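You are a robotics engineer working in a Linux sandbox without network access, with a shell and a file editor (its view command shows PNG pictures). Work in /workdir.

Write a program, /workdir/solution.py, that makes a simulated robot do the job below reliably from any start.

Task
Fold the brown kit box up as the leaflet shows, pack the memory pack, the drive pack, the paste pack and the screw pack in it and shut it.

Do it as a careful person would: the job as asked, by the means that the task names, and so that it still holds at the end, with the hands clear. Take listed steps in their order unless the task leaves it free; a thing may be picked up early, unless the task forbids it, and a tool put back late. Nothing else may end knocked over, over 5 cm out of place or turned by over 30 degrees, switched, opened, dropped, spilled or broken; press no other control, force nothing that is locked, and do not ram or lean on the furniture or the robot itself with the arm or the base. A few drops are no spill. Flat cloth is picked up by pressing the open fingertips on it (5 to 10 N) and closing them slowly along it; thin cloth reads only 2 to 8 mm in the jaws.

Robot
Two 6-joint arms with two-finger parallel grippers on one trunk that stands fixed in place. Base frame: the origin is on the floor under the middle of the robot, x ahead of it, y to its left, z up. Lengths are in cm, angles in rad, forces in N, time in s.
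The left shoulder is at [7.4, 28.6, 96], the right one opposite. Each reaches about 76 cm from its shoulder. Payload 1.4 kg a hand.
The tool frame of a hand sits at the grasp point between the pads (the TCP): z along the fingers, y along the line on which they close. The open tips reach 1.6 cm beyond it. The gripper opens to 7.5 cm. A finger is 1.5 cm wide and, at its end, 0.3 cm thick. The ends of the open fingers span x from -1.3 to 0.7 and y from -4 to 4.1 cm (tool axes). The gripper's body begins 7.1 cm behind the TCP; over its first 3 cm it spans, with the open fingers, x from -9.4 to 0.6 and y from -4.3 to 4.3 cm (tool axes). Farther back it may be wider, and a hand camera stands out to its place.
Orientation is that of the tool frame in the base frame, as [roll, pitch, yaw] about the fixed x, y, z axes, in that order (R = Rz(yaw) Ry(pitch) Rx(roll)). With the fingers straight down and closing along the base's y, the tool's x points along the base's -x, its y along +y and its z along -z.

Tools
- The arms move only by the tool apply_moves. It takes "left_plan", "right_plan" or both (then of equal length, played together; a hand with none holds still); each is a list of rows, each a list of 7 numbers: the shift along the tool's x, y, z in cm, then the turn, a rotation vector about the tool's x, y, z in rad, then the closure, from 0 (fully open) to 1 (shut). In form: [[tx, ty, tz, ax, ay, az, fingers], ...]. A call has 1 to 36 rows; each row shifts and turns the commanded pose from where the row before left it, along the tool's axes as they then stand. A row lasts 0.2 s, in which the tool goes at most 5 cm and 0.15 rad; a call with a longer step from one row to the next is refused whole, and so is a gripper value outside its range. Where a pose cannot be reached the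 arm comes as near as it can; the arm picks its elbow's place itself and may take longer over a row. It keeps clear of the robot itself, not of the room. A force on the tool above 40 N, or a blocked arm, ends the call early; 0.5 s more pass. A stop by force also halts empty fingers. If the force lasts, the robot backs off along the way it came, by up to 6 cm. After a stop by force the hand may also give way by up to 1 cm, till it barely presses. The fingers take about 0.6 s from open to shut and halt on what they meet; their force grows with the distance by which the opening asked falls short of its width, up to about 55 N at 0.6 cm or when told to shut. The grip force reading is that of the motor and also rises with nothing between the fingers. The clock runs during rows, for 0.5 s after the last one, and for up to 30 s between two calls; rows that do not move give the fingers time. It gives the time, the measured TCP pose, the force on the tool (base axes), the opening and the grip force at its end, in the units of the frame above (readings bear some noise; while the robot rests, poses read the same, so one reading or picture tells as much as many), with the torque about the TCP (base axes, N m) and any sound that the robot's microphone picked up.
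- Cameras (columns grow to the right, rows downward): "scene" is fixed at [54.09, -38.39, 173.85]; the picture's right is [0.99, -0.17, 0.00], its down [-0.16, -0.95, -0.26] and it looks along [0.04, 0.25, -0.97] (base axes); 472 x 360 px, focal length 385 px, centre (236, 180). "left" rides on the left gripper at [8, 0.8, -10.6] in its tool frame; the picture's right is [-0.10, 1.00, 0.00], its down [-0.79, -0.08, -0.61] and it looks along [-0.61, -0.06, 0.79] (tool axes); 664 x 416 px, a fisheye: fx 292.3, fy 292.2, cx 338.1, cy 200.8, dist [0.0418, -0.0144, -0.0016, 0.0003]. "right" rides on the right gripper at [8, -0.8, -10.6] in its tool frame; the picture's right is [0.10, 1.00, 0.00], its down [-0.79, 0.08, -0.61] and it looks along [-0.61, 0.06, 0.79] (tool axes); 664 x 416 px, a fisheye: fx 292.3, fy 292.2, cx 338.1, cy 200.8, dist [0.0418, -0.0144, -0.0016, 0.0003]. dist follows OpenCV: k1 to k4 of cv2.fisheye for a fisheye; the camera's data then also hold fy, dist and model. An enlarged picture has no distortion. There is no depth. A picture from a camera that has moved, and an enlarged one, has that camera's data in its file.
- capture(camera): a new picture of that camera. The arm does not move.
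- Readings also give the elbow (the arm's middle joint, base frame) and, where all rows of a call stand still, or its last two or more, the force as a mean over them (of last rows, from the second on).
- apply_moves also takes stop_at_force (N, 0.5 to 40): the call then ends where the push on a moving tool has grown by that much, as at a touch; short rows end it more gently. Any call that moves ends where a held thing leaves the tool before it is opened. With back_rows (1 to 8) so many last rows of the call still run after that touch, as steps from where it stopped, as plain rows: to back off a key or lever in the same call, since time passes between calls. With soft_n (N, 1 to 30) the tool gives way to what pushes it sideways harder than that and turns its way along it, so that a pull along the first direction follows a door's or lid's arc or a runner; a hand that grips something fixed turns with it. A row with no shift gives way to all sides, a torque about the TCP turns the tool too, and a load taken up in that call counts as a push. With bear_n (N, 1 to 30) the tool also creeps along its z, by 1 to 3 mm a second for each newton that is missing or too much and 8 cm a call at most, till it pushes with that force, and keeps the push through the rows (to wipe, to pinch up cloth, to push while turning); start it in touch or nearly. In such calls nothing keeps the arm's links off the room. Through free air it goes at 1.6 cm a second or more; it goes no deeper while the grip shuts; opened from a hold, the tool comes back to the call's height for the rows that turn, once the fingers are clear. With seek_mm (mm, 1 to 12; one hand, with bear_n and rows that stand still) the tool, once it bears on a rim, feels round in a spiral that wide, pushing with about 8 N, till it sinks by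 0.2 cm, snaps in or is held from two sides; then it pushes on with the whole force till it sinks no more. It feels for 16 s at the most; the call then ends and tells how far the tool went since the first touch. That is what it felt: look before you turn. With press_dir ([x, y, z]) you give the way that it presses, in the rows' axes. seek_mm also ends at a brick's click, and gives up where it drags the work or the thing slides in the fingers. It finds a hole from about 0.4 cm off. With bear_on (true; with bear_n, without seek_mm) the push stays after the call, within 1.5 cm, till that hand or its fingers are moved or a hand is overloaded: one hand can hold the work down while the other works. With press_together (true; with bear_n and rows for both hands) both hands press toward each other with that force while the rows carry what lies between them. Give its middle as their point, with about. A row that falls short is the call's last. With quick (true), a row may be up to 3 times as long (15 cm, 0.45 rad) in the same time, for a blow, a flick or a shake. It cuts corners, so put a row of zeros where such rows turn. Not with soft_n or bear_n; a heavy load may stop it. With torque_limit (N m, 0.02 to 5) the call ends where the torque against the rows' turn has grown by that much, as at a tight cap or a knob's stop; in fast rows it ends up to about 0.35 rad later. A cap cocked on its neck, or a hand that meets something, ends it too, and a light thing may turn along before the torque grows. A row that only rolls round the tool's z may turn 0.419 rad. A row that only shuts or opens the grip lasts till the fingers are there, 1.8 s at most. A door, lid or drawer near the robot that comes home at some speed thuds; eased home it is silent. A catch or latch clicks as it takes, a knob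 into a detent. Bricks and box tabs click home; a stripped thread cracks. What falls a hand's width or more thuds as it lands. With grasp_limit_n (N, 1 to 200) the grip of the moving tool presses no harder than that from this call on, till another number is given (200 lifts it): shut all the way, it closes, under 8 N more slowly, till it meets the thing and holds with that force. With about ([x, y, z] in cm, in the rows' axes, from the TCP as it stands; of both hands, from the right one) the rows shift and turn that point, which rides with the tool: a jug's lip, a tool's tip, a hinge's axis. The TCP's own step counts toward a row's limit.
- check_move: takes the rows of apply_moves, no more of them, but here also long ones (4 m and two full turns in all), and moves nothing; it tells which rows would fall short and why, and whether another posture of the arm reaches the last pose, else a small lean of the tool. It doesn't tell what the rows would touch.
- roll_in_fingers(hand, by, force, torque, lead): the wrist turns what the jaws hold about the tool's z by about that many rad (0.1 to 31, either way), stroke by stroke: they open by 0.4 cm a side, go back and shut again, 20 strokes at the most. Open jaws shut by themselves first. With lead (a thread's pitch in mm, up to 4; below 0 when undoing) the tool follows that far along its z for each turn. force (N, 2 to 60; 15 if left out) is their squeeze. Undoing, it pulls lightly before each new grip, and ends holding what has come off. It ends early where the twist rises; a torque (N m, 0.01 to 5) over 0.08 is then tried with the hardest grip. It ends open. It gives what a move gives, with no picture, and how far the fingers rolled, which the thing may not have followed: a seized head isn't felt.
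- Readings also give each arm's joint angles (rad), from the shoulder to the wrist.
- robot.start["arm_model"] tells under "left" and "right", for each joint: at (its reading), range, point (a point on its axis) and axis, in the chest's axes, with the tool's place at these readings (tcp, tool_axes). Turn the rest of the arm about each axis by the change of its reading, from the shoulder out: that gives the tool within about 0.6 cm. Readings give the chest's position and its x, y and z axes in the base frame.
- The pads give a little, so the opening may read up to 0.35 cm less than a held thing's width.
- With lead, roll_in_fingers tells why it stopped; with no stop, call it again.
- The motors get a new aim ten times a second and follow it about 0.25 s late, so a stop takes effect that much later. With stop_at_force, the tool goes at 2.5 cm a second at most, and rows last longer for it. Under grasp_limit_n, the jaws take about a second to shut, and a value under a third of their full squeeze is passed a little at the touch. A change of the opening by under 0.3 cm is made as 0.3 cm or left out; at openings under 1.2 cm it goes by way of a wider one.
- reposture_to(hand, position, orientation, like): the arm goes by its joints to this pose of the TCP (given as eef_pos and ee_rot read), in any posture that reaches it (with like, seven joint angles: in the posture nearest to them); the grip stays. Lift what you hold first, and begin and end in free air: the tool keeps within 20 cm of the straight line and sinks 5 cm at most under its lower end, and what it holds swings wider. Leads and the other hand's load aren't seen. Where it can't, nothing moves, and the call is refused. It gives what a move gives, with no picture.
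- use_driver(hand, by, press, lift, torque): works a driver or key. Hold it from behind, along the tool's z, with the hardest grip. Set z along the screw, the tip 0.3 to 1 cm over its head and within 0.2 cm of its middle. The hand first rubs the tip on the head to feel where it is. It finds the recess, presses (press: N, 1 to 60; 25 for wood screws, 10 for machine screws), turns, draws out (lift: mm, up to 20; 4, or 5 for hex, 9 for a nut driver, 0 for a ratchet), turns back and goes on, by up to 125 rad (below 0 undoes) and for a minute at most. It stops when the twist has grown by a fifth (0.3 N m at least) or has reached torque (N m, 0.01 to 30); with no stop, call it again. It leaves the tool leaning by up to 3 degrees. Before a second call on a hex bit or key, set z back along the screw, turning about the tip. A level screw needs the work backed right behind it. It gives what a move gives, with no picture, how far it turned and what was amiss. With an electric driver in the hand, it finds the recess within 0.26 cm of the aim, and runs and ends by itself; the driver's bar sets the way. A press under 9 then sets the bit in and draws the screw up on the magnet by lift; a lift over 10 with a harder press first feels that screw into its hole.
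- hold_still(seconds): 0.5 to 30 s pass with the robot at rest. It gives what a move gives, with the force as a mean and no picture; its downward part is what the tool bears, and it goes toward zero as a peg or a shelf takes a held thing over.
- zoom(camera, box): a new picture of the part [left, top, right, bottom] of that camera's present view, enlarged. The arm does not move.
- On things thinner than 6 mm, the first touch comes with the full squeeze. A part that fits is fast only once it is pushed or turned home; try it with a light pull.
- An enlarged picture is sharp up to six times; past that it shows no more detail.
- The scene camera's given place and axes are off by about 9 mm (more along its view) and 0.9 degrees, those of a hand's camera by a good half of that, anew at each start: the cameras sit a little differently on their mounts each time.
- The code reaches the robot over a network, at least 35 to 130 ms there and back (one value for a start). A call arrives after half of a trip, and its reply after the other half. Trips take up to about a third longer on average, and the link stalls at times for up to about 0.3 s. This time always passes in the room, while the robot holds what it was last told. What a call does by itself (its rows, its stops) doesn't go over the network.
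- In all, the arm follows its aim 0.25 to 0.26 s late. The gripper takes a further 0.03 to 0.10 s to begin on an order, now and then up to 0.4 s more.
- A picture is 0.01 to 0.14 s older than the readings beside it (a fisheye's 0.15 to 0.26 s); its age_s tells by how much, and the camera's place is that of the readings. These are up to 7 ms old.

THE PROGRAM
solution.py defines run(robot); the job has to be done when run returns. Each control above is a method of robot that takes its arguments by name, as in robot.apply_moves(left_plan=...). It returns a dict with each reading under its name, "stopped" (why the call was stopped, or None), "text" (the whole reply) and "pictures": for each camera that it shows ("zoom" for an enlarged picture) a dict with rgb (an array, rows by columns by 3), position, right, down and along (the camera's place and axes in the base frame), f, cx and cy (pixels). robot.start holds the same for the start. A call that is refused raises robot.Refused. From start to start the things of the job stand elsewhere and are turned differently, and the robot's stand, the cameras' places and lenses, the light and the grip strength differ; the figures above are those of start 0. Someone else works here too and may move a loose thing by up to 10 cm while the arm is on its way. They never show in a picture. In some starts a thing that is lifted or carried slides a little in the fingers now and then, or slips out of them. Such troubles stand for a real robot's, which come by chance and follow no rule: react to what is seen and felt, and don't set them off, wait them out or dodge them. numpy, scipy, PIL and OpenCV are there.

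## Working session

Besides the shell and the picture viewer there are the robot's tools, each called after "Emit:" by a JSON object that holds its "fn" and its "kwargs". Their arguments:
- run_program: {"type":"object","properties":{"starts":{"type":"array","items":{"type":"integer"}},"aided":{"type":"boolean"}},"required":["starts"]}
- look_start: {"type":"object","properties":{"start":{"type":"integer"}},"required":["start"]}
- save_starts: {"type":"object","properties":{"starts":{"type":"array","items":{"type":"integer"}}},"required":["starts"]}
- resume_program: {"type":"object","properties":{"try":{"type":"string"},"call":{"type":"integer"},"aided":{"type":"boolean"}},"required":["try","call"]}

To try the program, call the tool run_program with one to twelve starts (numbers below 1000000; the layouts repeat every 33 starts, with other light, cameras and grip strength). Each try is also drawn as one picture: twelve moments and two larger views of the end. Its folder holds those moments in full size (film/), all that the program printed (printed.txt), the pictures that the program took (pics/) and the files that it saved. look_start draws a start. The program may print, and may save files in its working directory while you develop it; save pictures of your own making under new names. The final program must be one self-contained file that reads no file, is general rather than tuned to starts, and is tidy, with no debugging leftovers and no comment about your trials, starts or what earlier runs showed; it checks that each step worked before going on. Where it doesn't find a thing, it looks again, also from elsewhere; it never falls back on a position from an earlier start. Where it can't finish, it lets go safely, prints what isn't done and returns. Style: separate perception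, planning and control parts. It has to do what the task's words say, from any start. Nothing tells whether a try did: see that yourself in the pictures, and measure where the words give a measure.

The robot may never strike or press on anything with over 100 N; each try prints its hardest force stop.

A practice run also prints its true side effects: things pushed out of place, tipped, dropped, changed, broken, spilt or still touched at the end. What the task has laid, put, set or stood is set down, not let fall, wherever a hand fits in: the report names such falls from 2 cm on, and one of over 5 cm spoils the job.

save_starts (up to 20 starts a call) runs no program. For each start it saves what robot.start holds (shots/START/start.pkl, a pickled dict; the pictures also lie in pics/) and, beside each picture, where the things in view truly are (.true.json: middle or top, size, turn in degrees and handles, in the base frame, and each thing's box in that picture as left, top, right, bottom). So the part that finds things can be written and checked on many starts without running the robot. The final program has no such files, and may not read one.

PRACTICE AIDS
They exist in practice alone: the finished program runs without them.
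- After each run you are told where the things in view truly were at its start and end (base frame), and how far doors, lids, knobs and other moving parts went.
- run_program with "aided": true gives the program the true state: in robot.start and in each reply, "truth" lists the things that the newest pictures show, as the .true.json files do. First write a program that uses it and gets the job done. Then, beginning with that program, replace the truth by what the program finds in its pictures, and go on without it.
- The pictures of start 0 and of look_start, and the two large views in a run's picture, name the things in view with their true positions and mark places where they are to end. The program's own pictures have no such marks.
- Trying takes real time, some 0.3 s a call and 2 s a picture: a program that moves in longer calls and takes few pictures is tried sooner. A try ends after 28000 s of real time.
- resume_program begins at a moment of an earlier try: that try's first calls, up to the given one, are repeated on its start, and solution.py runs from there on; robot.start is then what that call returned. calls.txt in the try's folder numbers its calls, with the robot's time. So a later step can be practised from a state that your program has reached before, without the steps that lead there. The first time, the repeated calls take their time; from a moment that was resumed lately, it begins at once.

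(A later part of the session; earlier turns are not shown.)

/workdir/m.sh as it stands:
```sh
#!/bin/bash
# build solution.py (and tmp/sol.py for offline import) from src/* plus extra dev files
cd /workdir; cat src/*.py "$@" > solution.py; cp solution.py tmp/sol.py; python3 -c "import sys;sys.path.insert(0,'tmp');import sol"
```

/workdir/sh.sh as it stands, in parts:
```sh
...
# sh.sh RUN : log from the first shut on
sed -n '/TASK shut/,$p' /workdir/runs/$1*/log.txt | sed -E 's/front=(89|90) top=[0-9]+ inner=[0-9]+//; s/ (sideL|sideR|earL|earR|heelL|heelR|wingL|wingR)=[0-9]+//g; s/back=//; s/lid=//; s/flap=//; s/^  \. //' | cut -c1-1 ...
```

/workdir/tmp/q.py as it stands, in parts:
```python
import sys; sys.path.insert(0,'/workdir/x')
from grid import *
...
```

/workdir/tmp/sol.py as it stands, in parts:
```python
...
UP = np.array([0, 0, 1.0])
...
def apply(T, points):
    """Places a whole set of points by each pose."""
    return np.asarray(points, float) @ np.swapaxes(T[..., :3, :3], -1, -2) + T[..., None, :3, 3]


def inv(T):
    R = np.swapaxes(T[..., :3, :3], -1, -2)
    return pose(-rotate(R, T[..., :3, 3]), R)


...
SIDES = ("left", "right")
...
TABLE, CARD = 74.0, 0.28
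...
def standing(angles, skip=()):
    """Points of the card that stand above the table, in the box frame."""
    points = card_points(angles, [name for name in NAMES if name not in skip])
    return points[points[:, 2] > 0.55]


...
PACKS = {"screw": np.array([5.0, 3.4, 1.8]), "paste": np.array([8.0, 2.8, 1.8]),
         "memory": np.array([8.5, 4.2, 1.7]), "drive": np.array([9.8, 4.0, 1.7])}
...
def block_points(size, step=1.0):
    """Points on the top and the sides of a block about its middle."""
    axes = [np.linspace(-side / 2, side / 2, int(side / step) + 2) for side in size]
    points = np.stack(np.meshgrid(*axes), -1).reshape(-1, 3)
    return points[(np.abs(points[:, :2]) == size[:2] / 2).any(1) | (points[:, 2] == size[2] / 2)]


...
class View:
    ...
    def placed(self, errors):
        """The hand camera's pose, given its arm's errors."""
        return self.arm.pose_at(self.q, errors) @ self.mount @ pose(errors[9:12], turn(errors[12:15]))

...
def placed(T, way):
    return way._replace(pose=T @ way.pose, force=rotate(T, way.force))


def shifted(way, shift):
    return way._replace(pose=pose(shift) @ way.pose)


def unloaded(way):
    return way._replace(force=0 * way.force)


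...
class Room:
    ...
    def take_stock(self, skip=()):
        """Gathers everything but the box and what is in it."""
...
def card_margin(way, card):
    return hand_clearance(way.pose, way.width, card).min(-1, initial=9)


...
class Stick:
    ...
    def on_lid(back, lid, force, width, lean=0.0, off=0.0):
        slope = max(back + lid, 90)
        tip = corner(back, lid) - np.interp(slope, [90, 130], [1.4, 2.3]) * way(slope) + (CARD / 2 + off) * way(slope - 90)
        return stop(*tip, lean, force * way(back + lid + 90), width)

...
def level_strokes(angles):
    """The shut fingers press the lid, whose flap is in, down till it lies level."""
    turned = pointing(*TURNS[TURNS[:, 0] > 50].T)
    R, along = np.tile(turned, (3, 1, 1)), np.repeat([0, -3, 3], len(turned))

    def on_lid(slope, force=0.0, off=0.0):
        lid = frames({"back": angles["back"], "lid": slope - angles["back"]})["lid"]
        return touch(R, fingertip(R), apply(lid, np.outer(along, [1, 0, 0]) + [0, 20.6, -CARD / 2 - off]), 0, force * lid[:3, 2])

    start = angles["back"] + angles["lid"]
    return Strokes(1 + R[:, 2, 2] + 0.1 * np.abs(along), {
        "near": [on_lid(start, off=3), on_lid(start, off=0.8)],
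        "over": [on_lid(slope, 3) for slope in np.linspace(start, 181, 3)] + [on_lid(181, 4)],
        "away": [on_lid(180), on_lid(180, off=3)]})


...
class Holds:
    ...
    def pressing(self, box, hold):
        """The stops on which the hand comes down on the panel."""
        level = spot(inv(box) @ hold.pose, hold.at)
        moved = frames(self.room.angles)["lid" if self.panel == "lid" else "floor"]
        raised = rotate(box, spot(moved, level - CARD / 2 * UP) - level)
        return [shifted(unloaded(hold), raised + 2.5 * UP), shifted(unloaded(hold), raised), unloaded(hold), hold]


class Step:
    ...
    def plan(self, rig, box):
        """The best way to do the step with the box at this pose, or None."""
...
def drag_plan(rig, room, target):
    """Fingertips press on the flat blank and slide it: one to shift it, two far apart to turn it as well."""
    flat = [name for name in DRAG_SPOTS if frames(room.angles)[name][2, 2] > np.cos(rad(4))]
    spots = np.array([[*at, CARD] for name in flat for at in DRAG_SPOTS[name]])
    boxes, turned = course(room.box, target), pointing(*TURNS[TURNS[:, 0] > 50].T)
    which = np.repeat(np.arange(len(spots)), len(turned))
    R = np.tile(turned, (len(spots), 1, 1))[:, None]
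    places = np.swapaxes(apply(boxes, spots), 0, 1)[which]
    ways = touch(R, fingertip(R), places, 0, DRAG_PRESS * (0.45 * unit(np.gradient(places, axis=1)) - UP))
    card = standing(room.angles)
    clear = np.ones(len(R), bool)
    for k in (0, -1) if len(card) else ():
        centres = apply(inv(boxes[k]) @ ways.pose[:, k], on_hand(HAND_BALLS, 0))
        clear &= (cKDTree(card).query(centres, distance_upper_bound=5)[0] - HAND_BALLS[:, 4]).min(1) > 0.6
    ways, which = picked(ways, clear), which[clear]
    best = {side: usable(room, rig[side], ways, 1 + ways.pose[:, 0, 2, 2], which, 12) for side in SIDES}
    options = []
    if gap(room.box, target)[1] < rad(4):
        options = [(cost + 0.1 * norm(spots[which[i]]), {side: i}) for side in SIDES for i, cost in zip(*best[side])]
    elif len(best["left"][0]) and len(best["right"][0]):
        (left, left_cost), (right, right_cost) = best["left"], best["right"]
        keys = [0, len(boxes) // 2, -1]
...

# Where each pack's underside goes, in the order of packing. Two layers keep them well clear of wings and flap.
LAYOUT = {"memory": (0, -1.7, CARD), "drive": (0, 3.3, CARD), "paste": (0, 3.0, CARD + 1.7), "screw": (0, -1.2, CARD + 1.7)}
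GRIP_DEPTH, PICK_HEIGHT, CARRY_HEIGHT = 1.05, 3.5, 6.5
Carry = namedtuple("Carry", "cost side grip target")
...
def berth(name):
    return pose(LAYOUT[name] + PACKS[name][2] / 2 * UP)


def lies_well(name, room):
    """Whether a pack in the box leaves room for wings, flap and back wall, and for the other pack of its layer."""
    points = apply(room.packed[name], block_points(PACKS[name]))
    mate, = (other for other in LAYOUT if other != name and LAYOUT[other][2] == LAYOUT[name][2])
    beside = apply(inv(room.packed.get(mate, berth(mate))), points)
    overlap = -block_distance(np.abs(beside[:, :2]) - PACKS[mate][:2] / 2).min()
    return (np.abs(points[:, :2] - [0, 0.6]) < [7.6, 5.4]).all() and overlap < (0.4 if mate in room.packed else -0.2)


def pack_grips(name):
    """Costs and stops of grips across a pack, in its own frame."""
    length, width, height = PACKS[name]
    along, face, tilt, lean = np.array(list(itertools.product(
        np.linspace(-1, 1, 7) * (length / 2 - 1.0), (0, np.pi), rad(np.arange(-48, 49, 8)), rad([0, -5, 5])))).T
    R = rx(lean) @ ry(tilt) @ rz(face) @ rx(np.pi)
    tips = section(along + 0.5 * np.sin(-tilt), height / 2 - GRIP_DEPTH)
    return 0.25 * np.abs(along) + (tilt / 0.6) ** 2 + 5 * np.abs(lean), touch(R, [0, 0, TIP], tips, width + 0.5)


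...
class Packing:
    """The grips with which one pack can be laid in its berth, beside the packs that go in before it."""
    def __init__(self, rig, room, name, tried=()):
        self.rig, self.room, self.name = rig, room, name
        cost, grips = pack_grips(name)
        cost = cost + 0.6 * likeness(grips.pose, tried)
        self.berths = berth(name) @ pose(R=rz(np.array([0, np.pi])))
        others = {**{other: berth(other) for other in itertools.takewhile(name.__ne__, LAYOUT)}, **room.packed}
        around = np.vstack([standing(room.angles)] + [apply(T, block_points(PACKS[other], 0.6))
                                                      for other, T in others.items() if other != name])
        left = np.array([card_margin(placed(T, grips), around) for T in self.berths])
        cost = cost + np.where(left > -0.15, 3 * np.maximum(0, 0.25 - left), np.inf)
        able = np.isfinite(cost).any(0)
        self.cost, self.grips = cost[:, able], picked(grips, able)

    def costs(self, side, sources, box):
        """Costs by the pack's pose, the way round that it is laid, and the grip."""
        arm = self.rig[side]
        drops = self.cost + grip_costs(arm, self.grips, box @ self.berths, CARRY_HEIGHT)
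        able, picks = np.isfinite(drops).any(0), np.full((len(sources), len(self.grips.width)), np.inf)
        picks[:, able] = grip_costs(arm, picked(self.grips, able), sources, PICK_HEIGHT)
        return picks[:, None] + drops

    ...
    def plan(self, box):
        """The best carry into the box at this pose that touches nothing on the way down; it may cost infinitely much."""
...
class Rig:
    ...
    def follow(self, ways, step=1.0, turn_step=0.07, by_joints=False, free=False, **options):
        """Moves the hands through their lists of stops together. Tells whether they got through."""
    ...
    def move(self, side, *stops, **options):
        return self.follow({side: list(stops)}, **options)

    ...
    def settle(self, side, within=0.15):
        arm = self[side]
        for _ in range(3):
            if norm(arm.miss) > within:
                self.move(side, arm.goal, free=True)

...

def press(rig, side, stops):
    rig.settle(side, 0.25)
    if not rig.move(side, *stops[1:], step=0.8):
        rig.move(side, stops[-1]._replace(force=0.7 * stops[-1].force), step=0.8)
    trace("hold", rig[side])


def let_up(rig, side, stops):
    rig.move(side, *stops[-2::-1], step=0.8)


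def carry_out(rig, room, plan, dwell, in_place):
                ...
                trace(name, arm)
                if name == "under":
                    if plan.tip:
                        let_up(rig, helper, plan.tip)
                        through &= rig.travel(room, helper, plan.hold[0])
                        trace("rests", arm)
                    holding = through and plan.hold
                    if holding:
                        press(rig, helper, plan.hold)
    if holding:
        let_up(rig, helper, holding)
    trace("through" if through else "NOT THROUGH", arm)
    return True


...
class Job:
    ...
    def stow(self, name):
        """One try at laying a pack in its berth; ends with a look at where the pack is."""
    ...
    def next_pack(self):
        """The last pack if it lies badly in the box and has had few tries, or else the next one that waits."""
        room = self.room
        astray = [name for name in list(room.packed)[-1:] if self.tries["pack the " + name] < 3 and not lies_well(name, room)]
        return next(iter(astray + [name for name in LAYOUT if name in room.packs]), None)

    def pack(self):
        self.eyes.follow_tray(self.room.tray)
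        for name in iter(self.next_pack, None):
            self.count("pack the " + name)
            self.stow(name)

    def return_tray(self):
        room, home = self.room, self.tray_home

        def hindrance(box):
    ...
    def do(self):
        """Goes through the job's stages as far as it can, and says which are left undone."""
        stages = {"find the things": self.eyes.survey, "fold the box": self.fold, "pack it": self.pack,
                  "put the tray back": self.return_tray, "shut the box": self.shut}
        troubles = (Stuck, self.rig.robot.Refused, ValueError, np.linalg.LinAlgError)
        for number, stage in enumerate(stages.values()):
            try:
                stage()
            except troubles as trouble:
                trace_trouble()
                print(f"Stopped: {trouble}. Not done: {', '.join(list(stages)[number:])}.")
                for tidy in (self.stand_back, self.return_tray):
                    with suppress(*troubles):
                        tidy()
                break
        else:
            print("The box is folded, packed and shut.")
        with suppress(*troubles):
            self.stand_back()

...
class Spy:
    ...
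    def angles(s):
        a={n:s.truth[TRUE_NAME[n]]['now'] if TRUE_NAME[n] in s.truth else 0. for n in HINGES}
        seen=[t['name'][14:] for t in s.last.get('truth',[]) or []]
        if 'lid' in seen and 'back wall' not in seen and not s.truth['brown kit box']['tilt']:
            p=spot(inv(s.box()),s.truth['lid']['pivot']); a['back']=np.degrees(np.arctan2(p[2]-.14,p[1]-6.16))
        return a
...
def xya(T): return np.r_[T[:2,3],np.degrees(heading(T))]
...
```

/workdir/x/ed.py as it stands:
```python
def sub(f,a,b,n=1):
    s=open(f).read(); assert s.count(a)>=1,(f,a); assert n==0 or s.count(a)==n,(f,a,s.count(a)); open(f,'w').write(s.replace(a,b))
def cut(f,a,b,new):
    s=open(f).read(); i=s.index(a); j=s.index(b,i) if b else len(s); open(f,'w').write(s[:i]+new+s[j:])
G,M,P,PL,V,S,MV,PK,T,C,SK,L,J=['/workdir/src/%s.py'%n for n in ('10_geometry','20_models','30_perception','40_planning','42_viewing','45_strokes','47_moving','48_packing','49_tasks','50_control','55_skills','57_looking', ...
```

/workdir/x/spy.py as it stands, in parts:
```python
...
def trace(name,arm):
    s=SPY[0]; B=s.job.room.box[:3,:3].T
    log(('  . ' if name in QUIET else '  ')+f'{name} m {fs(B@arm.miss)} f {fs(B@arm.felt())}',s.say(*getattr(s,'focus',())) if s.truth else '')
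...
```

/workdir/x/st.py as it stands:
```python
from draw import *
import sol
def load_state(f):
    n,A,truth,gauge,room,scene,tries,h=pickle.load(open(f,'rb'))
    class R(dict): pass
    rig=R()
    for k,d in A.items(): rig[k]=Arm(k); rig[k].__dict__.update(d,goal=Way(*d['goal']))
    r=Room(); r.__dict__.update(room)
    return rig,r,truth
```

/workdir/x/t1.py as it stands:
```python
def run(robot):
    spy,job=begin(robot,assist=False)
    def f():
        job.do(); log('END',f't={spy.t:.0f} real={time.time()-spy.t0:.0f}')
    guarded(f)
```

```bash
cd /workdir; python3 - <<'E'
import sys; sys.path.insert(0,'/workdir/x')
from ed import *
sub(S,'''[on_lid(slope, 3) for slope in np.linspace(start, 181, 3)] + [on_lid(181, 4)]''','''[on_lid(slope, 1) for slope in np.linspace(start, 180, 4)]''')
E
sed -n '/TASK fold wingL/,$p' runs/067_start0/log.txt | sed -E 's/front=(89|90) top=[0-9]+ inner=[0-9]+//; s/ (sideL|sideR|earL|earR|heelL|heelR)=[0-9]+//g; s/^  \. //; s/ t=.*//' | grep -E "^(TASK|hold|under| look|move|  !!|  NO|~)" | awk '/^~/{n++; if(n>2) next} !/^~/{n=0} {print}' | cut -c1-120 | head -64
```

```text
TASK fold wingL to 166 left cost 1.8 z 0.6,0.0,-0.8 hold 0.0,16.0,-8.9
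under m 0.1,-0.1,-0.2 f -0.9,-0.1,0.8 [30.4,9.6,-72] 
hold m 0.2,-0.4,-0.7 f 0.2,-0.2,-7.8 [30.8,9.2,-70 TILT12] 
~ m 0.3,0.2,0.4 f -1.8,0.0,0.3 [30.8,9.2,-70 TILT12] 
~ m -0.3,0.1,-0.1 f -0.2,0.0,-0.9 [30.8,9.2,-70 TILT12] 
 look566 0.45 d -0.1,-0.2,-0.6 [30.6,9.0,-70]  lid=15 | ERR 
TASK fold wingL to 166 left cost 1.8 z 0.7,0.0,-0.7 hold 0.0,13.5,-9.5
under m 0.1,-0.1,0.0 f -0.3,0.4,0.4 [30.5,8.8,-71] 
hold m 0.1,-0.2,-0.7 f 0.5,-0.5,-7.5 [30.7,8.8,-71 TILT12] wingL=11
~ m -0.3,0.1,-0.1 f 4.1,0.3,2.7 [30.8,8.8,-71 TILT13] wingL=13
~ m -0.3,0.3,-0.2 f 5.5,-1.0,3.5 [30.9,8.9,-73 TILT12] wingL=18
 look604 0.40 d -0.0,-0.2,-0.7 [32.1,7.8,-62]  lid=15 wingL=72 | ERR wingL+3
TASK fold wingL to 166 left cost 1.2 z 0.2,0.0,-1.0 hold 7.0,13.5,-8.0
hold m 0.2,-0.4,-0.7 f 0.0,-0.3,-6.5 [32.2,7.9,-63 TILT13] wingL=72
~ m 0.6,-0.0,0.2 f -0.6,0.6,1.3 [32.2,7.9,-63 TILT13] wingL=79
~ m -0.1,0.2,-0.0 f -0.2,0.1,0.5 [32.2,7.9,-63 TILT13] wingL=80
 look632 0.39 d 0.1,0.0,-0.3 [32.0,8.7,-58]  lid=16 wingL=90 | ERR 
TASK fold wingR to 166 right cost 2.2 z -0.4,0.7,-0.6 hold -3.5,19.0,-12.3
under m -0.0,0.3,0.2 f 0.1,-0.2,0.1 [31.7,8.8,-57] 
hold m -0.5,-0.1,-0.7 f -0.1,-0.2,-10.3 [31.6,9.2,-58 TILT11] 
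~ m -0.3,0.4,0.9 f 1.3,-0.4,-0.2 [31.6,9.2,-58 TILT11] 
~ m 0.2,-0.4,-0.6 f 0.1,0.2,1.2 [31.6,9.2,-58 TILT11] 
 look670 0.43 d -0.1,0.0,-0.5 [31.4,9.1,-58]  lid=15 wingL=90 | ERR 
move 30.0,10.0,-70.0 via 30.0,10.0,-70.0 pinch {'l': [9.0, -0.0]}
 look684 0.44 d 0.0,-0.1,-0.9 [30.7,10.1,-70]  lid=15 wingL=90 | ERR 
TASK fold wingR to 166 right cost 2.0 z -0.7,0.4,-0.6 hold 0.0,19.0,-8.8
under m 0.1,0.0,0.1 f -0.1,-0.0,-0.1 [30.5,10.2,-70] 
  !! 1236.8 695 stopped in row 10 (left hand): the force on the tool passed its limit at 40 N (the readings are from aft
hold m -0.2,-0.0,-0.5 f -0.1,0.1,-4.4 [30.6,10.5,-70 TILT11] 
~ m -0.3,0.4,0.8 f 1.4,-0.2,-0.6 [30.6,10.5,-70 TILT11] 
~ m 0.2,-0.2,-0.0 f 0.3,-0.7,0.7 [30.6,10.5,-70 TILT11] 
 look730 0.44 d -0.1,-0.0,-0.7 [30.4,10.4,-70]  lid=15 wingL=90 | ERR 
TASK fold wingR to 166 right cost 2.2 z -0.7,0.4,-0.6 hold -0.0,19.0,-8.8
under m 0.1,0.1,0.1 f -0.1,-0.1,0.0 [30.3,10.5,-70] 
hold m -0.1,0.1,-0.5 f -0.4,-0.2,-7.5 [30.4,10.9,-69 TILT11] 
~ m -0.5,0.3,0.8 f 1.2,-0.4,0.3 [30.4,10.9,-69 TILT11] 
~ m 0.3,-0.2,-0.3 f -0.3,0.5,0.6 [30.4,10.9,-69 TILT11] 
 look765 0.43 d 0.0,-0.0,-0.7 [30.1,10.9,-69]  lid=15 wingL=90 | ERR 
TASK fold wingR to 166 right cost 3.0 z -0.7,0.4,-0.6 hold -3.5,19.0,-12.2
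under m -0.1,0.1,0.1 f 0.0,0.0,-0.0 [29.9,11.1,-68] 
hold m -0.3,-0.0,-0.6 f 0.0,-0.2,-10.9 [30.0,11.5,-68 TILT11] 
~ m -0.4,0.4,0.7 f 1.6,-0.2,-0.3 [30.0,11.5,-68 TILT11] 
~ m 0.2,-0.0,-0.1 f -0.0,0.3,1.0 [30.0,11.5,-68 TILT11] 
 look807 0.42 d -0.1,0.0,-0.0 [29.7,11.4,-69]  lid=15 wingL=90 | ERR 
TASK fold wingR to 166 right cost 3.0 z -0.6,0.4,-0.7 hold -3.5,19.0,-12.3
under m -0.1,0.1,0.2 f -0.0,0.2,-0.1 [29.5,11.5,-68] 
hold m -0.4,-0.0,-0.8 f 0.2,-0.1,-10.8 [29.6,12.0,-69 TILT11] 
~ m -0.4,0.3,0.6 f 1.4,-0.3,0.7 [29.6,12.0,-69 TILT11] 
~ m 0.2,0.0,0.1 f 0.0,0.2,0.4 [29.6,12.0,-69 TILT11] 
 look846 0.44 d -0.1,-0.0,-0.2 [29.3,11.9,-69]  lid=15 wingL=90 | ERR 
TASK fold wingR to 166 right cost 3.4 z -0.4,0.7,-0.6 hold -3.5,16.0,-12.3
under m 0.0,-0.1,-0.3 f 0.3,-0.5,0.7 [29.2,12.1,-68] 
hold m -0.4,-0.4,-0.6 f -0.8,-0.5,-9.7 [29.2,12.3,-68 TILT12] 
~ m -0.4,0.5,1.1 f 1.6,-0.8,-0.1 [29.2,12.3,-68 TILT12] 
~ m 0.2,-0.3,-0.4 f -0.3,0.3,0.6 [29.2,12.3,-68 TILT12] 
 look886 0.41 d -0.1,-0.0,-0.2 [28.9,12.2,-68]  lid=15 wingL=90 | ERR 
```

```bash
cd /workdir; python3 - <<'E'
import sys; sys.path.insert(0,'/workdir/x')
from ed import *
cut(SK,'def press(','def let_up','''def press(rig, side, stops, **meanwhile):
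    rig.settle(side, 0.25)
    if not rig.follow({side: stops[1:], **meanwhile}, step=0.8):
        rig.move(side, stops[-1]._replace(force=0.7 * stops[-1].force), step=0.8)
    trace("hold", rig[side])


''')
sub(SK,'''                        press(rig, helper, plan.hold)
''','''                        press(rig, helper, plan.hold, **{side: [part[-1]] + 2 * plan.parts["over"][:1]})
''')
sub(S,'''shifted(unloaded(hold), raised + 2.5 * UP), shifted(unloaded(hold), raised), unloaded(hold), hold]''','''shifted(unloaded(hold), raised + 2.5 * UP), shifted(unloaded(hold), raised + 0.8 * UP), unloaded(hold), hold]''')
E
./m.sh x/spy.py x/t1.py; cat x/mock.py; sed -n '/CARRY screw/,$p' runs/067_start7/log.txt | grep -E "^(CARRY|TRAY| tray|move)" | cut -c1-150 | head
```

```text
from f1 import *
import sol,os,traceback
class Mock:
    class Refused(Exception): pass
    def __init__(s,n):
        st=pickle.load(open(f'/workdir/shots/{n}/start.pkl','rb'))
        s.q={k:np.array(st[k+'_joint angles'])[[0,1,3,4,5,6]] for k in SIDES}; s.T={k:forward(k,s.q[k]) for k in SIDES}; s.w={k:7.5 for k in SIDES}; s.t=0; s.hold=0; s.start=s.reply(); s.calls=0
    def reply(s,text=''):
        r={'t':s.t,'text':text,'stopped':None}
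        for k in SIDES: r.update({k+'_joint angles':np.insert(s.q[k],2,0),k+'_grip_width':max(s.w[k],s.hold if s.w[k]<1 else 0),k+'_finger_force':0})
        return r
    def apply_moves(s,**kw):
        s.calls+=1
        for k in SIDES:
            for row in kw.get(k+'_plan',[]):
                s.T[k]=s.T[k]@pose(row[:3],turn(row[3:6])); s.w[k]=OPEN*(1-row[6]); s.t+=.2
                assert norm(np.array(row[:3]))<=5 and norm(np.array(row[3:6]))<=.15
            s.q[k]=inverse(k,s.T[k])[0]
        return s.reply()
    def reposture_to(s,hand,position,orientation,like):
        s.T[hand]=pose(position,Rotation.from_euler('xyz',orientation).as_matrix()); s.q[hand]=inverse(hand,s.T[hand])[0]; return s.reply()
    def hold_still(s,seconds): s.t+=seconds; return s.reply()
def make(n):
    os.makedirs(f'/workdir/tmp/mock/{n}',exist_ok=True); os.chdir(f'/workdir/tmp/mock/{n}'); open('log.txt','w')
    m=Mock(n); spy=Spy(m); SPY[0]=spy; spy.t0=time.time(); job=spy.job=Job(spy); job.room.__dict__.update(get_room(n).__dict__); e=job.eyes
    e.capture=lambda *c:[]; rng=np.random.default_rng(n)
    def track(views,guesses):
        g=guesses[0]; moved=len(guesses)>1 and remoteness(g.box,guesses[1].box)>.1
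        return .4,g._replace(box=g.box@pose([*rng.normal(0,.4,2),0],rz(rng.normal(0,.02))) if moved else g.box)
    sol.track=track; sol.trace_look=lambda *a:None; e.box_in_place=lambda side:True; e.close_up=lambda *a:None; sol.find_tray=lambda v,g:g; sol.find_pack=lambda v,n,g,w:g.copy(); sol.holds=lambda a,n:True; sol.trace_packs=lambda v:None
    return m,job
def one(n):
    m,job=make(n); t=time.time(); out=''
    try:
        for k in SIDES: job.rig.park(job.room,k)
        if os.environ.get('PACK'):
            r=job.room; r.angles=dict(WALLED,wingL=94,wingR=94,flap=64,back=30); r.box=find_station(r,partial(shut_step(r,108).cost_at,job.rig),LID_STATION,2.6)[1]
        else: job.fold()
        job.pack(); job.return_tray()
        if not os.environ.get('PACK'): job.shut()
    except Exception as e: out=traceback.format_exc()[-500:] if not isinstance(e,Stuck) else 'STUCK '+str(e)+' after '+[l for l in open('log.txt') if l[:4] in('TASK','move','CARR','TRAY')][-1]
    L=open('log.txt').read()
    return f"{n:2} t {m.t:.0f} T{L.count('TASK')} M{L.count('move ')} NP{L.count('NO PLAN')} NT{L.count('NOT THROUGH')} cpu {time.time()-t:.0f} {out}"+' '.join(' '.join(l.split()[:4])[5:] for l in L.split('\n') if l[:4] in('CARR','TRAY'))*bool(os.environ.get('PACK'))
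if __name__=='__main__':
    with Pool(2) as pool:
        for o in pool.imap(one,[int(a) for a in sys.argv[1:]] or range(33)): print(o,flush=True)
CARRY screw right 2.0 ('1.3,0.0,-0.1', '0.6,0.0,-0.8') t=1278 real=1720
TRAY 68.4,-8.8,-132.1 -> 53.4,-20.8,-132.1 {'r': ([4.0, -14.0], '0.3,0.3,-0.9')}
 tray734 53.3,-20.5,-132.1 ([54.3, -21.1, 74.6], -132.0) p -0.2,0.5,0.0,0.8 | m 0.3,0.1,0.0,-1.2 | d 0.1,-0.1,0.0,-0.2
CARRY paste right 1.2 ('2.1,0.0,-0.2', '0.3,-0.1,-1.0') t=1341 real=1795
CARRY drive right 1.3 ('0.2,0.0,-0.2', '0.4,-0.1,-0.9') t=1370 real=1830
CARRY memory None inf None t=1397 real=2133
 tray773 53.3,-20.5,-132.1 ([54.3, -21.1, 74.6], -132.0) m 0.2,0.2,0.0,-0.2
CARRY memory None inf None t=1445 real=2424
 tray779 53.3,-20.5,-132.1 ([54.3, -21.1, 74.6], -132.0) m 0.3,0.2,0.0,-0.2
CARRY memory None inf None t=1478 real=2723
```

```bash
cd /workdir/x; ls ../runs/067_start7/state_7* | tr '\n' ' '; cat > g3.py <<'E'
from st import *
f=sorted(glob.glob('/workdir/runs/067_start7/state_7*.pkl'))[-3]; rig,room,truth=load_state(f); name='memory'
print(f,xya(room.box),xya(room.packs[name]),room.packs[name][2,3],{k:xya(v) for k,v in room.packed.items()},{k:round(v) for k,v in room.angles.items()})
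for keep in (1,0):
    if not keep: room.packed={}
    room.take_stock(skip=[name]); p=Packing(rig,room,name); print('grips',len(p.grips.width),p.cost.min() if len(p.grips.width) else None)
    for s in SIDES: c=p.costs(s,room.packs[name][None],room.box); print(s,np.isfinite(c).sum(),c.min(initial=np.inf))
    print(p.plan(room.box)[:2])
E
python3 g3.py
```

```text
../runs/067_start7/state_718.pkl ../runs/067_start7/state_750.pkl ../runs/067_start7/state_766.pkl ../runs/067_start7/state_773.pkl ../runs/067_start7/state_779.pkl ../runs/067_start7/state_785.pkl ../runs/067_start7/state_791.pkl ../runs/067_start7/state_797.pkl /workdir/runs/067_start7/state_785.pkl [ 39.71   3.84 -42.9 ] [ 55.88 -23.    48.  ] 75.25 {'screw': array([ 2.85, -1.61, 91.  ]), 'paste': array([ 6.33,  0.51, 91.  ]), 'drive': array([ -2.02,   2.96, 180.  ])} {'front': 90, 'top': 80, 'inner': 98, 'back': 31, 'lid': 15, 'flap': 70, 'sideL': 90, 'earL': 90, 'heelL': 87, 'wingL': 85, 'sideR': 90, 'earR': 90, 'heelR': 90, 'wingR': 97}
grips 0 None
left 0 inf
right 0 inf
(inf, None)
grips 316 0.17428050087706248
left 0 inf
right 118 0.6536493277567337
(np.float64(0.6536493277567337), 'right')
```

```bash
cd /workdir; cat > /tmp/e4.py <<'E'
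import sys; sys.path.insert(0,'/workdir/x')
from ed import *
cut(PK,'# Where each pack','GRIP_DEPTH','''# Where each pack's underside goes, in the order of packing: two stacks, well clear of wings and flap.
LAYOUT = {"memory": (0, 2.5, CARD), "drive": (0, 2.6, CARD + PACKS["memory"][2]),
          "paste": (0, -2.25, CARD), "screw": (0, -2.0, CARD + PACKS["paste"][2])}
''')
cut(PK,'def lies_well','def pack_grips','''def lies_well(name, packed):
    """Whether a pack at this pose in the box is near enough to its berth."""
    points = apply(inv(berth(name)) @ packed, block_points(PACKS[name]))
    return (np.abs(points[:, :2]) < PACKS[name][:2] / 2 + [2.2, 0.85]).all()


''')
sub(J,'''        astray = [name for name in list(room.packed)[-1:] if self.tries["pack the " + name] < 3 and not lies_well(name, room)]
''','''        astray = [name for name, T in list(room.packed.items())[-1:]
                  if self.tries["pack the " + name] < 3 and not lies_well(name, T)]
''')
cut(PK,'        around = np.vstack([standing(room.angles)] + [apply(T, block_points(PACKS[other], 0.6))','        able = np.isfinite(cost).any(0)','''        card = standing(room.angles)
        around = np.vstack([card] + [apply(T, block_points(PACKS[other], 0.6)) for other, T in others.items() if other != name])
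        walls, left = (np.array([card_margin(placed(T, grips), points) for T in self.berths]) for points in (card, around))
        cost = cost + np.where((walls > -0.15) & (left > min(-0.15, left.max() - 0.3)), 3 * np.maximum(0, 0.25 - left), np.inf)
''')
sub(J,'''            self.stow(name)

''','''            self.stow(name)
        with suppress(Stuck):
            self.return_tray()

''')
sub(J,'''                  "put the tray back": self.return_tray, "shut the box": self.shut}
        troubles = (Stuck, self.rig.robot.Refused, ValueError, np.linalg.LinAlgError)
''','''                  "shut it": self.shut, "put the tray back": self.return_tray}
''')
sub(J,'except troubles as trouble','except Exception as trouble')
sub(J,'suppress(*troubles)','suppress(Exception)',2)
E
python3 /tmp/e4.py; ./m.sh x/spy.py x/t1.py; cd x; sed -i 's/shut_step(r,108)/shut_step(r,115)/' mock.py; time PACK=1 OPENBLAS_NUM_THREADS=1 timeout 570 python3 mock.py | sed -E 's/ T0 | NP0| NT0/ /g; s/([0-9]+\.[0-9]),(-?[0-9]+)\.[0-9],[-0-9.]+ -> [-0-9.,]+/TRAY/g; s/ (memory|drive|paste|screw) (l|r)[a-z]+ / \2/g' | cut -c1-150
```

```text
 0 t 76 M0   cpu 21  r1.9  r1.8  r2.5  r3.2
 1 t 99 M0   cpu 26 TRAY  l0.7  l1.7  l0.2  l0.3 TRAY
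 2 t 102 M0   cpu 28 TRAY  l0.6  l1.6  l0.3  l0.5 TRAY
 3 t 98 M0   cpu 27  l3.3 TRAY  l1.6  r0.3  r0.4 TRAY
 4 t 55 M0   cpu 22  l0.5  l0.5  l0.3  l0.6
 5 t 74 M0   cpu 21  l2.3  l1.8  r1.9  r1.5
 6 t 59 M0   cpu 20  l0.5  l0.2  l1.1  l2.3
 7 t 114 M0   cpu 28 TRAY  r0.7  r1.5  r0.1  r0.3 TRAY
 8 t 99 M0   cpu 23  r1.1  r0.8  r2.5 TRAY  r0.9 TRAY
 9 t 91 M0   cpu 28 TRAY  r2.7  l3.7  r0.8  r0.4 TRAY
10 t 122 M1   cpu 45 TRAY  l2.9  l2.5  l1.6  r0.3 TRAY
11 t 113 M0   cpu 26  r1.2  r0.5 TRAY  r0.2  r1.1 TRAY
12 t 95 M0   cpu 25  l2.5 TRAY  l0.5  l0.6  l1.1 TRAY
13 t 61 M0   cpu 20  l1.3  l2.7  l1.5  r0.8
14 t 107 M0   cpu 28 TRAY  r0.9  l1.6  r0.1  r0.2 TRAY
15 t 72 M0   cpu 19  r1.5  r1.2  r3.4  l3.8
16 t 119 M1   cpu 61 TRAY  l3.3  l3.0  l2.8  r0.9 TRAY
17 t 104 M0   cpu 27 TRAY  l0.6  l1.7  l0.2  l0.4 TRAY
18 t 108 M0   cpu 28 TRAY  r1.3  l3.7  r0.2  r0.2 TRAY
19 t 106 M0   cpu 26 TRAY  l0.5  l0.5  r0.4  r0.7 TRAY
20 t 106 M0   cpu 24  l2.0 TRAY  l2.2  r0.1  r0.2 TRAY
21 t 109 M0   cpu 20  r3.7  r0.6 TRAY  r0.9  r2.0 TRAY
22 t 96 M0   cpu 20  r3.8  r0.7 TRAY  r0.6  r0.8 TRAY
23 t 81 M1   cpu 33  l0.5  l0.2  l0.9  l2.7
24 t 101 M0   cpu 25 TRAY  r0.8  l3.1  r0.1  r0.2 TRAY
25 t 118 M0   cpu 24 TRAY  r0.5  r0.9  r0.0  r0.2 TRAY
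26 t 106 M0   cpu 24  l2.6 TRAY  l2.1  r0.1  r0.2 TRAY
27 t 101 M0   cpu 27 TRAY  l0.5  l1.1  l0.4  l0.6 TRAY
28 t 97 M0   cpu 25  r3.2 TRAY  l2.5  r0.3  r0.3 TRAY
29 t 139 M1   cpu 48 TRAY  r1.0  l2.7  r0.2  r0.4 TRAY
30 t 115 M0   cpu 30 TRAY  l0.0  l0.0  r0.4  r0.5 TRAY
31 t 96 M0   cpu 24  l1.8 TRAY  l3.7  r0.2  r0.3 TRAY
32 t 93 M1   cpu 86  r1.2  r0.6  l2.4  l3.4
real	8m37.724s
user	14m33.192s
sys	0m37.113s
```

Emit:
{"fn": "run_program", "kwargs": {"starts": [0,40,58,35,36,43,49,56,62,65], "aided": true}}

```text
start 0: the program ran to its end; ended at 1433 s after 851 calls; force stops 1, the hardest at 40 N; side effects: none; picture: runs/070_start0/film.png
truly, at the start (base frame, cm): brown kit box middle [39.6, 8.0, 74.1], turned -42.0 degrees; memory pack middle [65.2, -14.8, 75.2], turned 29.0 degrees; brown kit box inside top [39.7, 8.1, 74.3], turned -42.0 degrees; drive pack middle [61.8, -8.6, 75.2], turned 29.0 degrees; paste pack middle [68.7, -20.9, 75.3], turned 29.0 degrees; screw pack middle [71.9, -26.7, 75.3], turned 29.0 degrees; brown kit box left front ear middle [25.2, 9.1, 74.1], turned to -0.0 degrees (shut 90.0, open 0.0); brown kit box front wall middle [33.9, 1.5, 74.1], turned to -0.0 degrees (shut 90.0, open 0.0); brown kit box wall top middle [32.1, -0.5, 74.1], turned to -0.0 degrees (shut 90.0, open 0.0); brown kit box inner wall middle [30.3, -2.5, 74.1], turned to -0.0 degrees (shut 90.0, open 0.0); brown kit box left side middle [30.9, 15.6, 74.1], turned to 0.0 degrees (shut 90.0, open 0.0); brown kit box left back ear middle [36.6, 22.0, 74.1], turned to 0.0 degrees (shut 90.0, open 0.0); brown kit box right front ear middle [42.5, -6.2, 74.1], turned to -0.0 degrees (shut 90.0, open 0.0); brown kit box back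 wall middle [45.3, 14.4, 74.1], turned to -0.0 degrees (shut 90.0, open 0.0); brown kit box right side middle [48.3, 0.3, 74.1], turned to 0.0 degrees (shut 90.0, open 0.0); brown kit box left lid wing middle [43.0, 27.6, 74.1], turned to 0.0 degrees (shut 90.0, open 0.0)
truly, at the end (base frame, cm): brown kit box middle [33.0, 1.7, 74.2], turned -22.0 degrees; memory pack middle [65.2, -14.8, 75.2], turned 29.0 degrees; brown kit box inside top [33.0, 1.9, 74.3], turned -22.0 degrees; drive pack middle [61.8, -8.6, 75.2], turned 29.0 degrees; paste pack middle [68.7, -20.9, 75.3], turned 29.0 degrees; screw pack middle [71.9, -26.7, 75.3], turned 29.0 degrees; brown kit box lid flap middle [41.1, 22.1, 79.5], turned to 65.3 degrees (shut 90.0, open 0.0); brown kit box left lid wing middle [30.9, 19.9, 77.6], turned to 91.6 degrees (shut 90.0, open 0.0); brown kit box lid middle [39.0, 16.9, 75.9], turned to 18.7 degrees (shut 90.0, open 0.0); brown kit box left back ear middle [28.9, 9.6, 76.9], turned to 89.1 degrees (shut 90.0, open 0.0); brown kit box right lid wing middle [47.1, 13.4, 77.6], turned to 85.5 degrees (shut 90.0, open 0.0); brown kit box back wall middle [36.1, 9.7, 74.2], turned to -1.3 degrees (shut 90.0, open 0.0); brown kit box wall top middle [29.3, -7.3, 77.7], turned to 53.7 degrees (shut 90.0, open 0.0); brown kit box inner wall middle [29.9, -6.0, 80.0], turned to 29.1 degrees (shut 90.0, open 0.0); brown kit box right front ear middle [36.7, -6.1, 76.8], turned to 89.0 degrees (shut 90.0, open 0.0); brown kit box front wall middle [30.0, -5.7, 75.8], turned to 42.4 degrees (shut 90.0, open 0.0)
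truly, parts that move: brown kit box left front ear turns from 90 (shut) to 0 (open) degrees: -0 at the start, -19.5 to 152.4 on the way, 89 at the end; brown kit box front wall turns from 90 (shut) to 0 (open) degrees: -0 at the start, -0 to 91.5 on the way, 42.4 at the end; brown kit box wall top turns from 90 (shut) to 0 (open) degrees: -0 at the start, -0 to 97.4 on the way, 53.7 at the end; brown kit box inner wall turns from 90 (shut) to 0 (open) degrees: -0 at the start, -0 to 56 on the way, 29.1 at the end; brown kit box left side turns from 90 (shut) to 0 (open) degrees: 0 at the start, -0.5 to 143.1 on the way, 84.6 at the end; brown kit box left back ear turns from 90 (shut) to 0 (open) degrees: 0 at the start, -19.5 to 152.4 on the way, 89.1 at the end; brown kit box right front ear turns from 90 (shut) to 0 (open) degrees: -0 at the start, -19.6 to 151.9 on the way, 89 at the end; brown kit box back wall turns from 90 (shut) to 0 (open) degrees: -0 at the start, -1.9 to 10.8 on the way, -1.3 at the end
Stopped: the box was lost from sight. Not done: fold the box, pack it, shut it, put the tray back.

start 40: the program ran to its end; ended at 1484 s after 844 calls; force stops 0; side effects: none; picture: runs/070_start40/film.png
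truly, at the start (base frame, cm): brown kit box middle [44.6, 12.0, 74.1], turned -50.0 degrees; memory pack middle [72.1, -12.0, 75.2], turned -132.0 degrees; brown kit box inside top [44.8, 12.1, 74.3], turned -50.0 degrees; drive pack middle [77.3, -16.7, 75.2], turned -132.0 degrees; paste pack middle [66.9, -7.3, 75.3], turned -132.0 degrees; screw pack middle [61.9, -2.8, 75.3], turned -132.0 degrees; brown kit box left front ear middle [30.5, 15.3, 74.1], turned to -0.0 degrees (shut 90.0, open 0.0); brown kit box inner wall middle [33.9, 3.0, 74.1], turned to -0.0 degrees (shut 90.0, open 0.0); brown kit box wall top middle [35.9, 4.8, 74.1], turned to -0.0 degrees (shut 90.0, open 0.0); brown kit box front wall middle [38.0, 6.5, 74.1], turned to -0.0 degrees (shut 90.0, open 0.0); brown kit box left side middle [37.2, 20.9, 74.1], turned to 0.0 degrees (shut 90.0, open 0.0); brown kit box right front ear middle [45.3, -2.5, 74.1], turned to -0.0 degrees (shut 90.0, open 0.0); brown kit box left back ear middle [43.8, 26.3, 74.1], turned to 0.0 degrees (shut 90.0, open 0.0); brown kit box back wall middle [51.2, 17.5, 74.1], turned to -0.0 degrees (shut 90.0, open 0.0); brown kit box right side middle [52.0, 3.1, 74.1], turned to 0.0 degrees (shut 90.0, open 0.0); brown kit box right back ear middle [58.6, 8.6, 74.1], turned to 0.0 degrees (shut 90.0, open 0.0)
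truly, at the end (base frame, cm): brown kit box middle [40.2, 2.5, 74.1], turned -42.0 degrees; brown kit box inside top [40.3, 2.7, 74.3], turned -42.0 degrees; drive pack middle [42.6, 4.0, 76.8], turned 138.0 degrees; brown kit box left back ear middle [39.3, 11.2, 76.6], turned to 89.4 degrees (shut 90.0, open 0.0); brown kit box left lid wing middle [34.0, 8.6, 77.4], turned to 88.7 degrees (shut 90.0, open 0.0); brown kit box left side middle [33.4, 8.6, 76.6], turned to 89.3 degrees (shut 90.0, open 0.0); brown kit box back wall middle [44.4, 7.2, 76.6], turned to 87.2 degrees (shut 90.0, open 0.0); brown kit box lid middle [40.7, 3.1, 79.1], turned to 91.1 degrees (shut 90.0, open 0.0); brown kit box wall top middle [36.4, -1.8, 79.0], turned to 82.5 degrees (shut 90.0, open 0.0); brown kit box front wall middle [36.1, -2.1, 76.6], turned to 89.4 degrees (shut 90.0, open 0.0); brown kit box inner wall middle [36.6, -1.5, 76.7], turned to 96.6 degrees (shut 90.0, open 0.0); brown kit box lid flap middle [36.9, -1.2, 77.3], turned to 88.3 degrees (shut 90.0, open 0.0); brown kit box right side middle [47.1, -3.5, 76.6], turned to 90.7 degrees (shut 90.0, open 0.0); brown kit box right lid wing middle [47.0, -2.9, 77.4], turned to 90.5 degrees (shut 90.0, open 0.0); brown kit box right back ear middle [48.9, 2.7, 76.5], turned to 89.4 degrees (shut 90.0, open 0.0)
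truly, parts that move: brown kit box left front ear turns from 90 (shut) to 0 (open) degrees: -0 at the start, -27.2 to 155.3 on the way, 89.6 at the end; brown kit box inner wall turns from 90 (shut) to 0 (open) degrees: -0 at the start, -0 to 104.3 on the way, 96.6 at the end; brown kit box wall top turns from 90 (shut) to 0 (open) degrees: -0 at the start, -0.1 to 97.4 on the way, 82.5 at the end; brown kit box front wall turns from 90 (shut) to 0 (open) degrees: -0 at the start, -0 to 90.7 on the way, 89.4 at the end; brown kit box left side turns from 90 (shut) to 0 (open) degrees: 0 at the start, 0 to 145.9 on the way, 89.3 at the end; brown kit box right front ear turns from 90 (shut) to 0 (open) degrees: -0 at the start, -35.2 to 155.7 on the way, 89.6 at the end; brown kit box left back ear turns from 90 (shut) to 0 (open) degrees: 0 at the start, -27.1 to 153.4 on the way, 89.4 at the end; brown kit box back wall turns from 90 (shut) to 0 (open) degrees: -0 at the start, -1.6 to 87.2 on the way, 87.2 at the end
The box is folded, packed and shut.

start 58: the program ran to its end; ended at 1991 s after 1080 calls; force stops 1, the hardest at 40 N; side effects: none; picture: runs/070_start58/film.png
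truly, at the start (base frame, cm): brown kit box middle [44.1, 6.3, 74.1], turned -32.0 degrees; memory pack middle [69.1, -14.9, 75.2], turned -120.0 degrees; brown kit box inside top [44.2, 6.4, 74.3], turned -32.0 degrees; drive pack middle [75.2, -18.4, 75.2], turned -120.0 degrees; paste pack middle [63.0, -11.4, 75.3], turned -120.0 degrees; screw pack middle [57.2, -8.1, 75.3], turned -120.0 degrees; brown kit box inner wall middle [36.7, -5.7, 74.1], turned to -0.0 degrees (shut 90.0, open 0.0); brown kit box left side middle [34.2, 12.3, 74.1], turned to 0.0 degrees (shut 90.0, open 0.0); brown kit box wall top middle [38.1, -3.4, 74.1], turned to -0.0 degrees (shut 90.0, open 0.0); brown kit box left front ear middle [29.6, 4.9, 74.1], turned to -0.0 degrees (shut 90.0, open 0.0); brown kit box front wall middle [39.6, -1.0, 74.1], turned to -0.0 degrees (shut 90.0, open 0.0); brown kit box left back ear middle [38.7, 19.6, 74.1], turned to 0.0 degrees (shut 90.0, open 0.0); brown kit box right front ear middle [49.3, -7.2, 74.1], turned to -0.0 degrees (shut 90.0, open 0.0); brown kit box back wall middle [48.6, 13.6, 74.1], turned to -0.0 degrees (shut 90.0, open 0.0); brown kit box left lid wing middle [44.0, 26.2, 74.1], turned to 0.0 degrees (shut 90.0, open 0.0); brown kit box right side middle [53.9, 0.2, 74.1], turned to 0.0 degrees (shut 90.0, open 0.0)
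truly, at the end (base frame, cm): brown kit box middle [32.7, -2.0, 74.1], turned -42.0 degrees; memory pack middle [33.8, -0.7, 75.1], turned -42.0 degrees; brown kit box inside top [32.8, -1.9, 74.3], turned -42.0 degrees; drive pack middle [33.4, -0.1, 76.8], turned -41.0 degrees; paste pack middle [30.5, -4.1, 75.2], turned -41.0 degrees; screw pack middle [30.7, -3.9, 77.0], turned -42.0 degrees; brown kit box left lid wing middle [32.1, 10.3, 84.0], turned to 95.2 degrees (shut 90.0, open 0.0); brown kit box lid flap middle [39.4, 5.5, 90.1], turned to 63.6 degrees (shut 90.0, open 0.0); brown kit box wall top middle [28.8, -6.3, 79.0], turned to 85.2 degrees (shut 90.0, open 0.0); brown kit box lid middle [39.6, 5.8, 83.3], turned to 28.5 degrees (shut 90.0, open 0.0); brown kit box left back ear middle [31.7, 6.7, 76.6], turned to 90.1 degrees (shut 90.0, open 0.0); brown kit box front wall middle [28.5, -6.6, 76.6], turned to 89.4 degrees (shut 90.0, open 0.0); brown kit box right side middle [39.5, -8.1, 76.6], turned to 89.0 degrees (shut 90.0, open 0.0); brown kit box inner wall middle [29.0, -6.1, 76.6], turned to 93.9 degrees (shut 90.0, open 0.0); brown kit box left side middle [25.8, 4.1, 76.6], turned to 89.8 degrees (shut 90.0, open 0.0); brown kit box back wall middle [37.8, 3.8, 76.0], turned to 49.5 degrees (shut 90.0, open 0.0)
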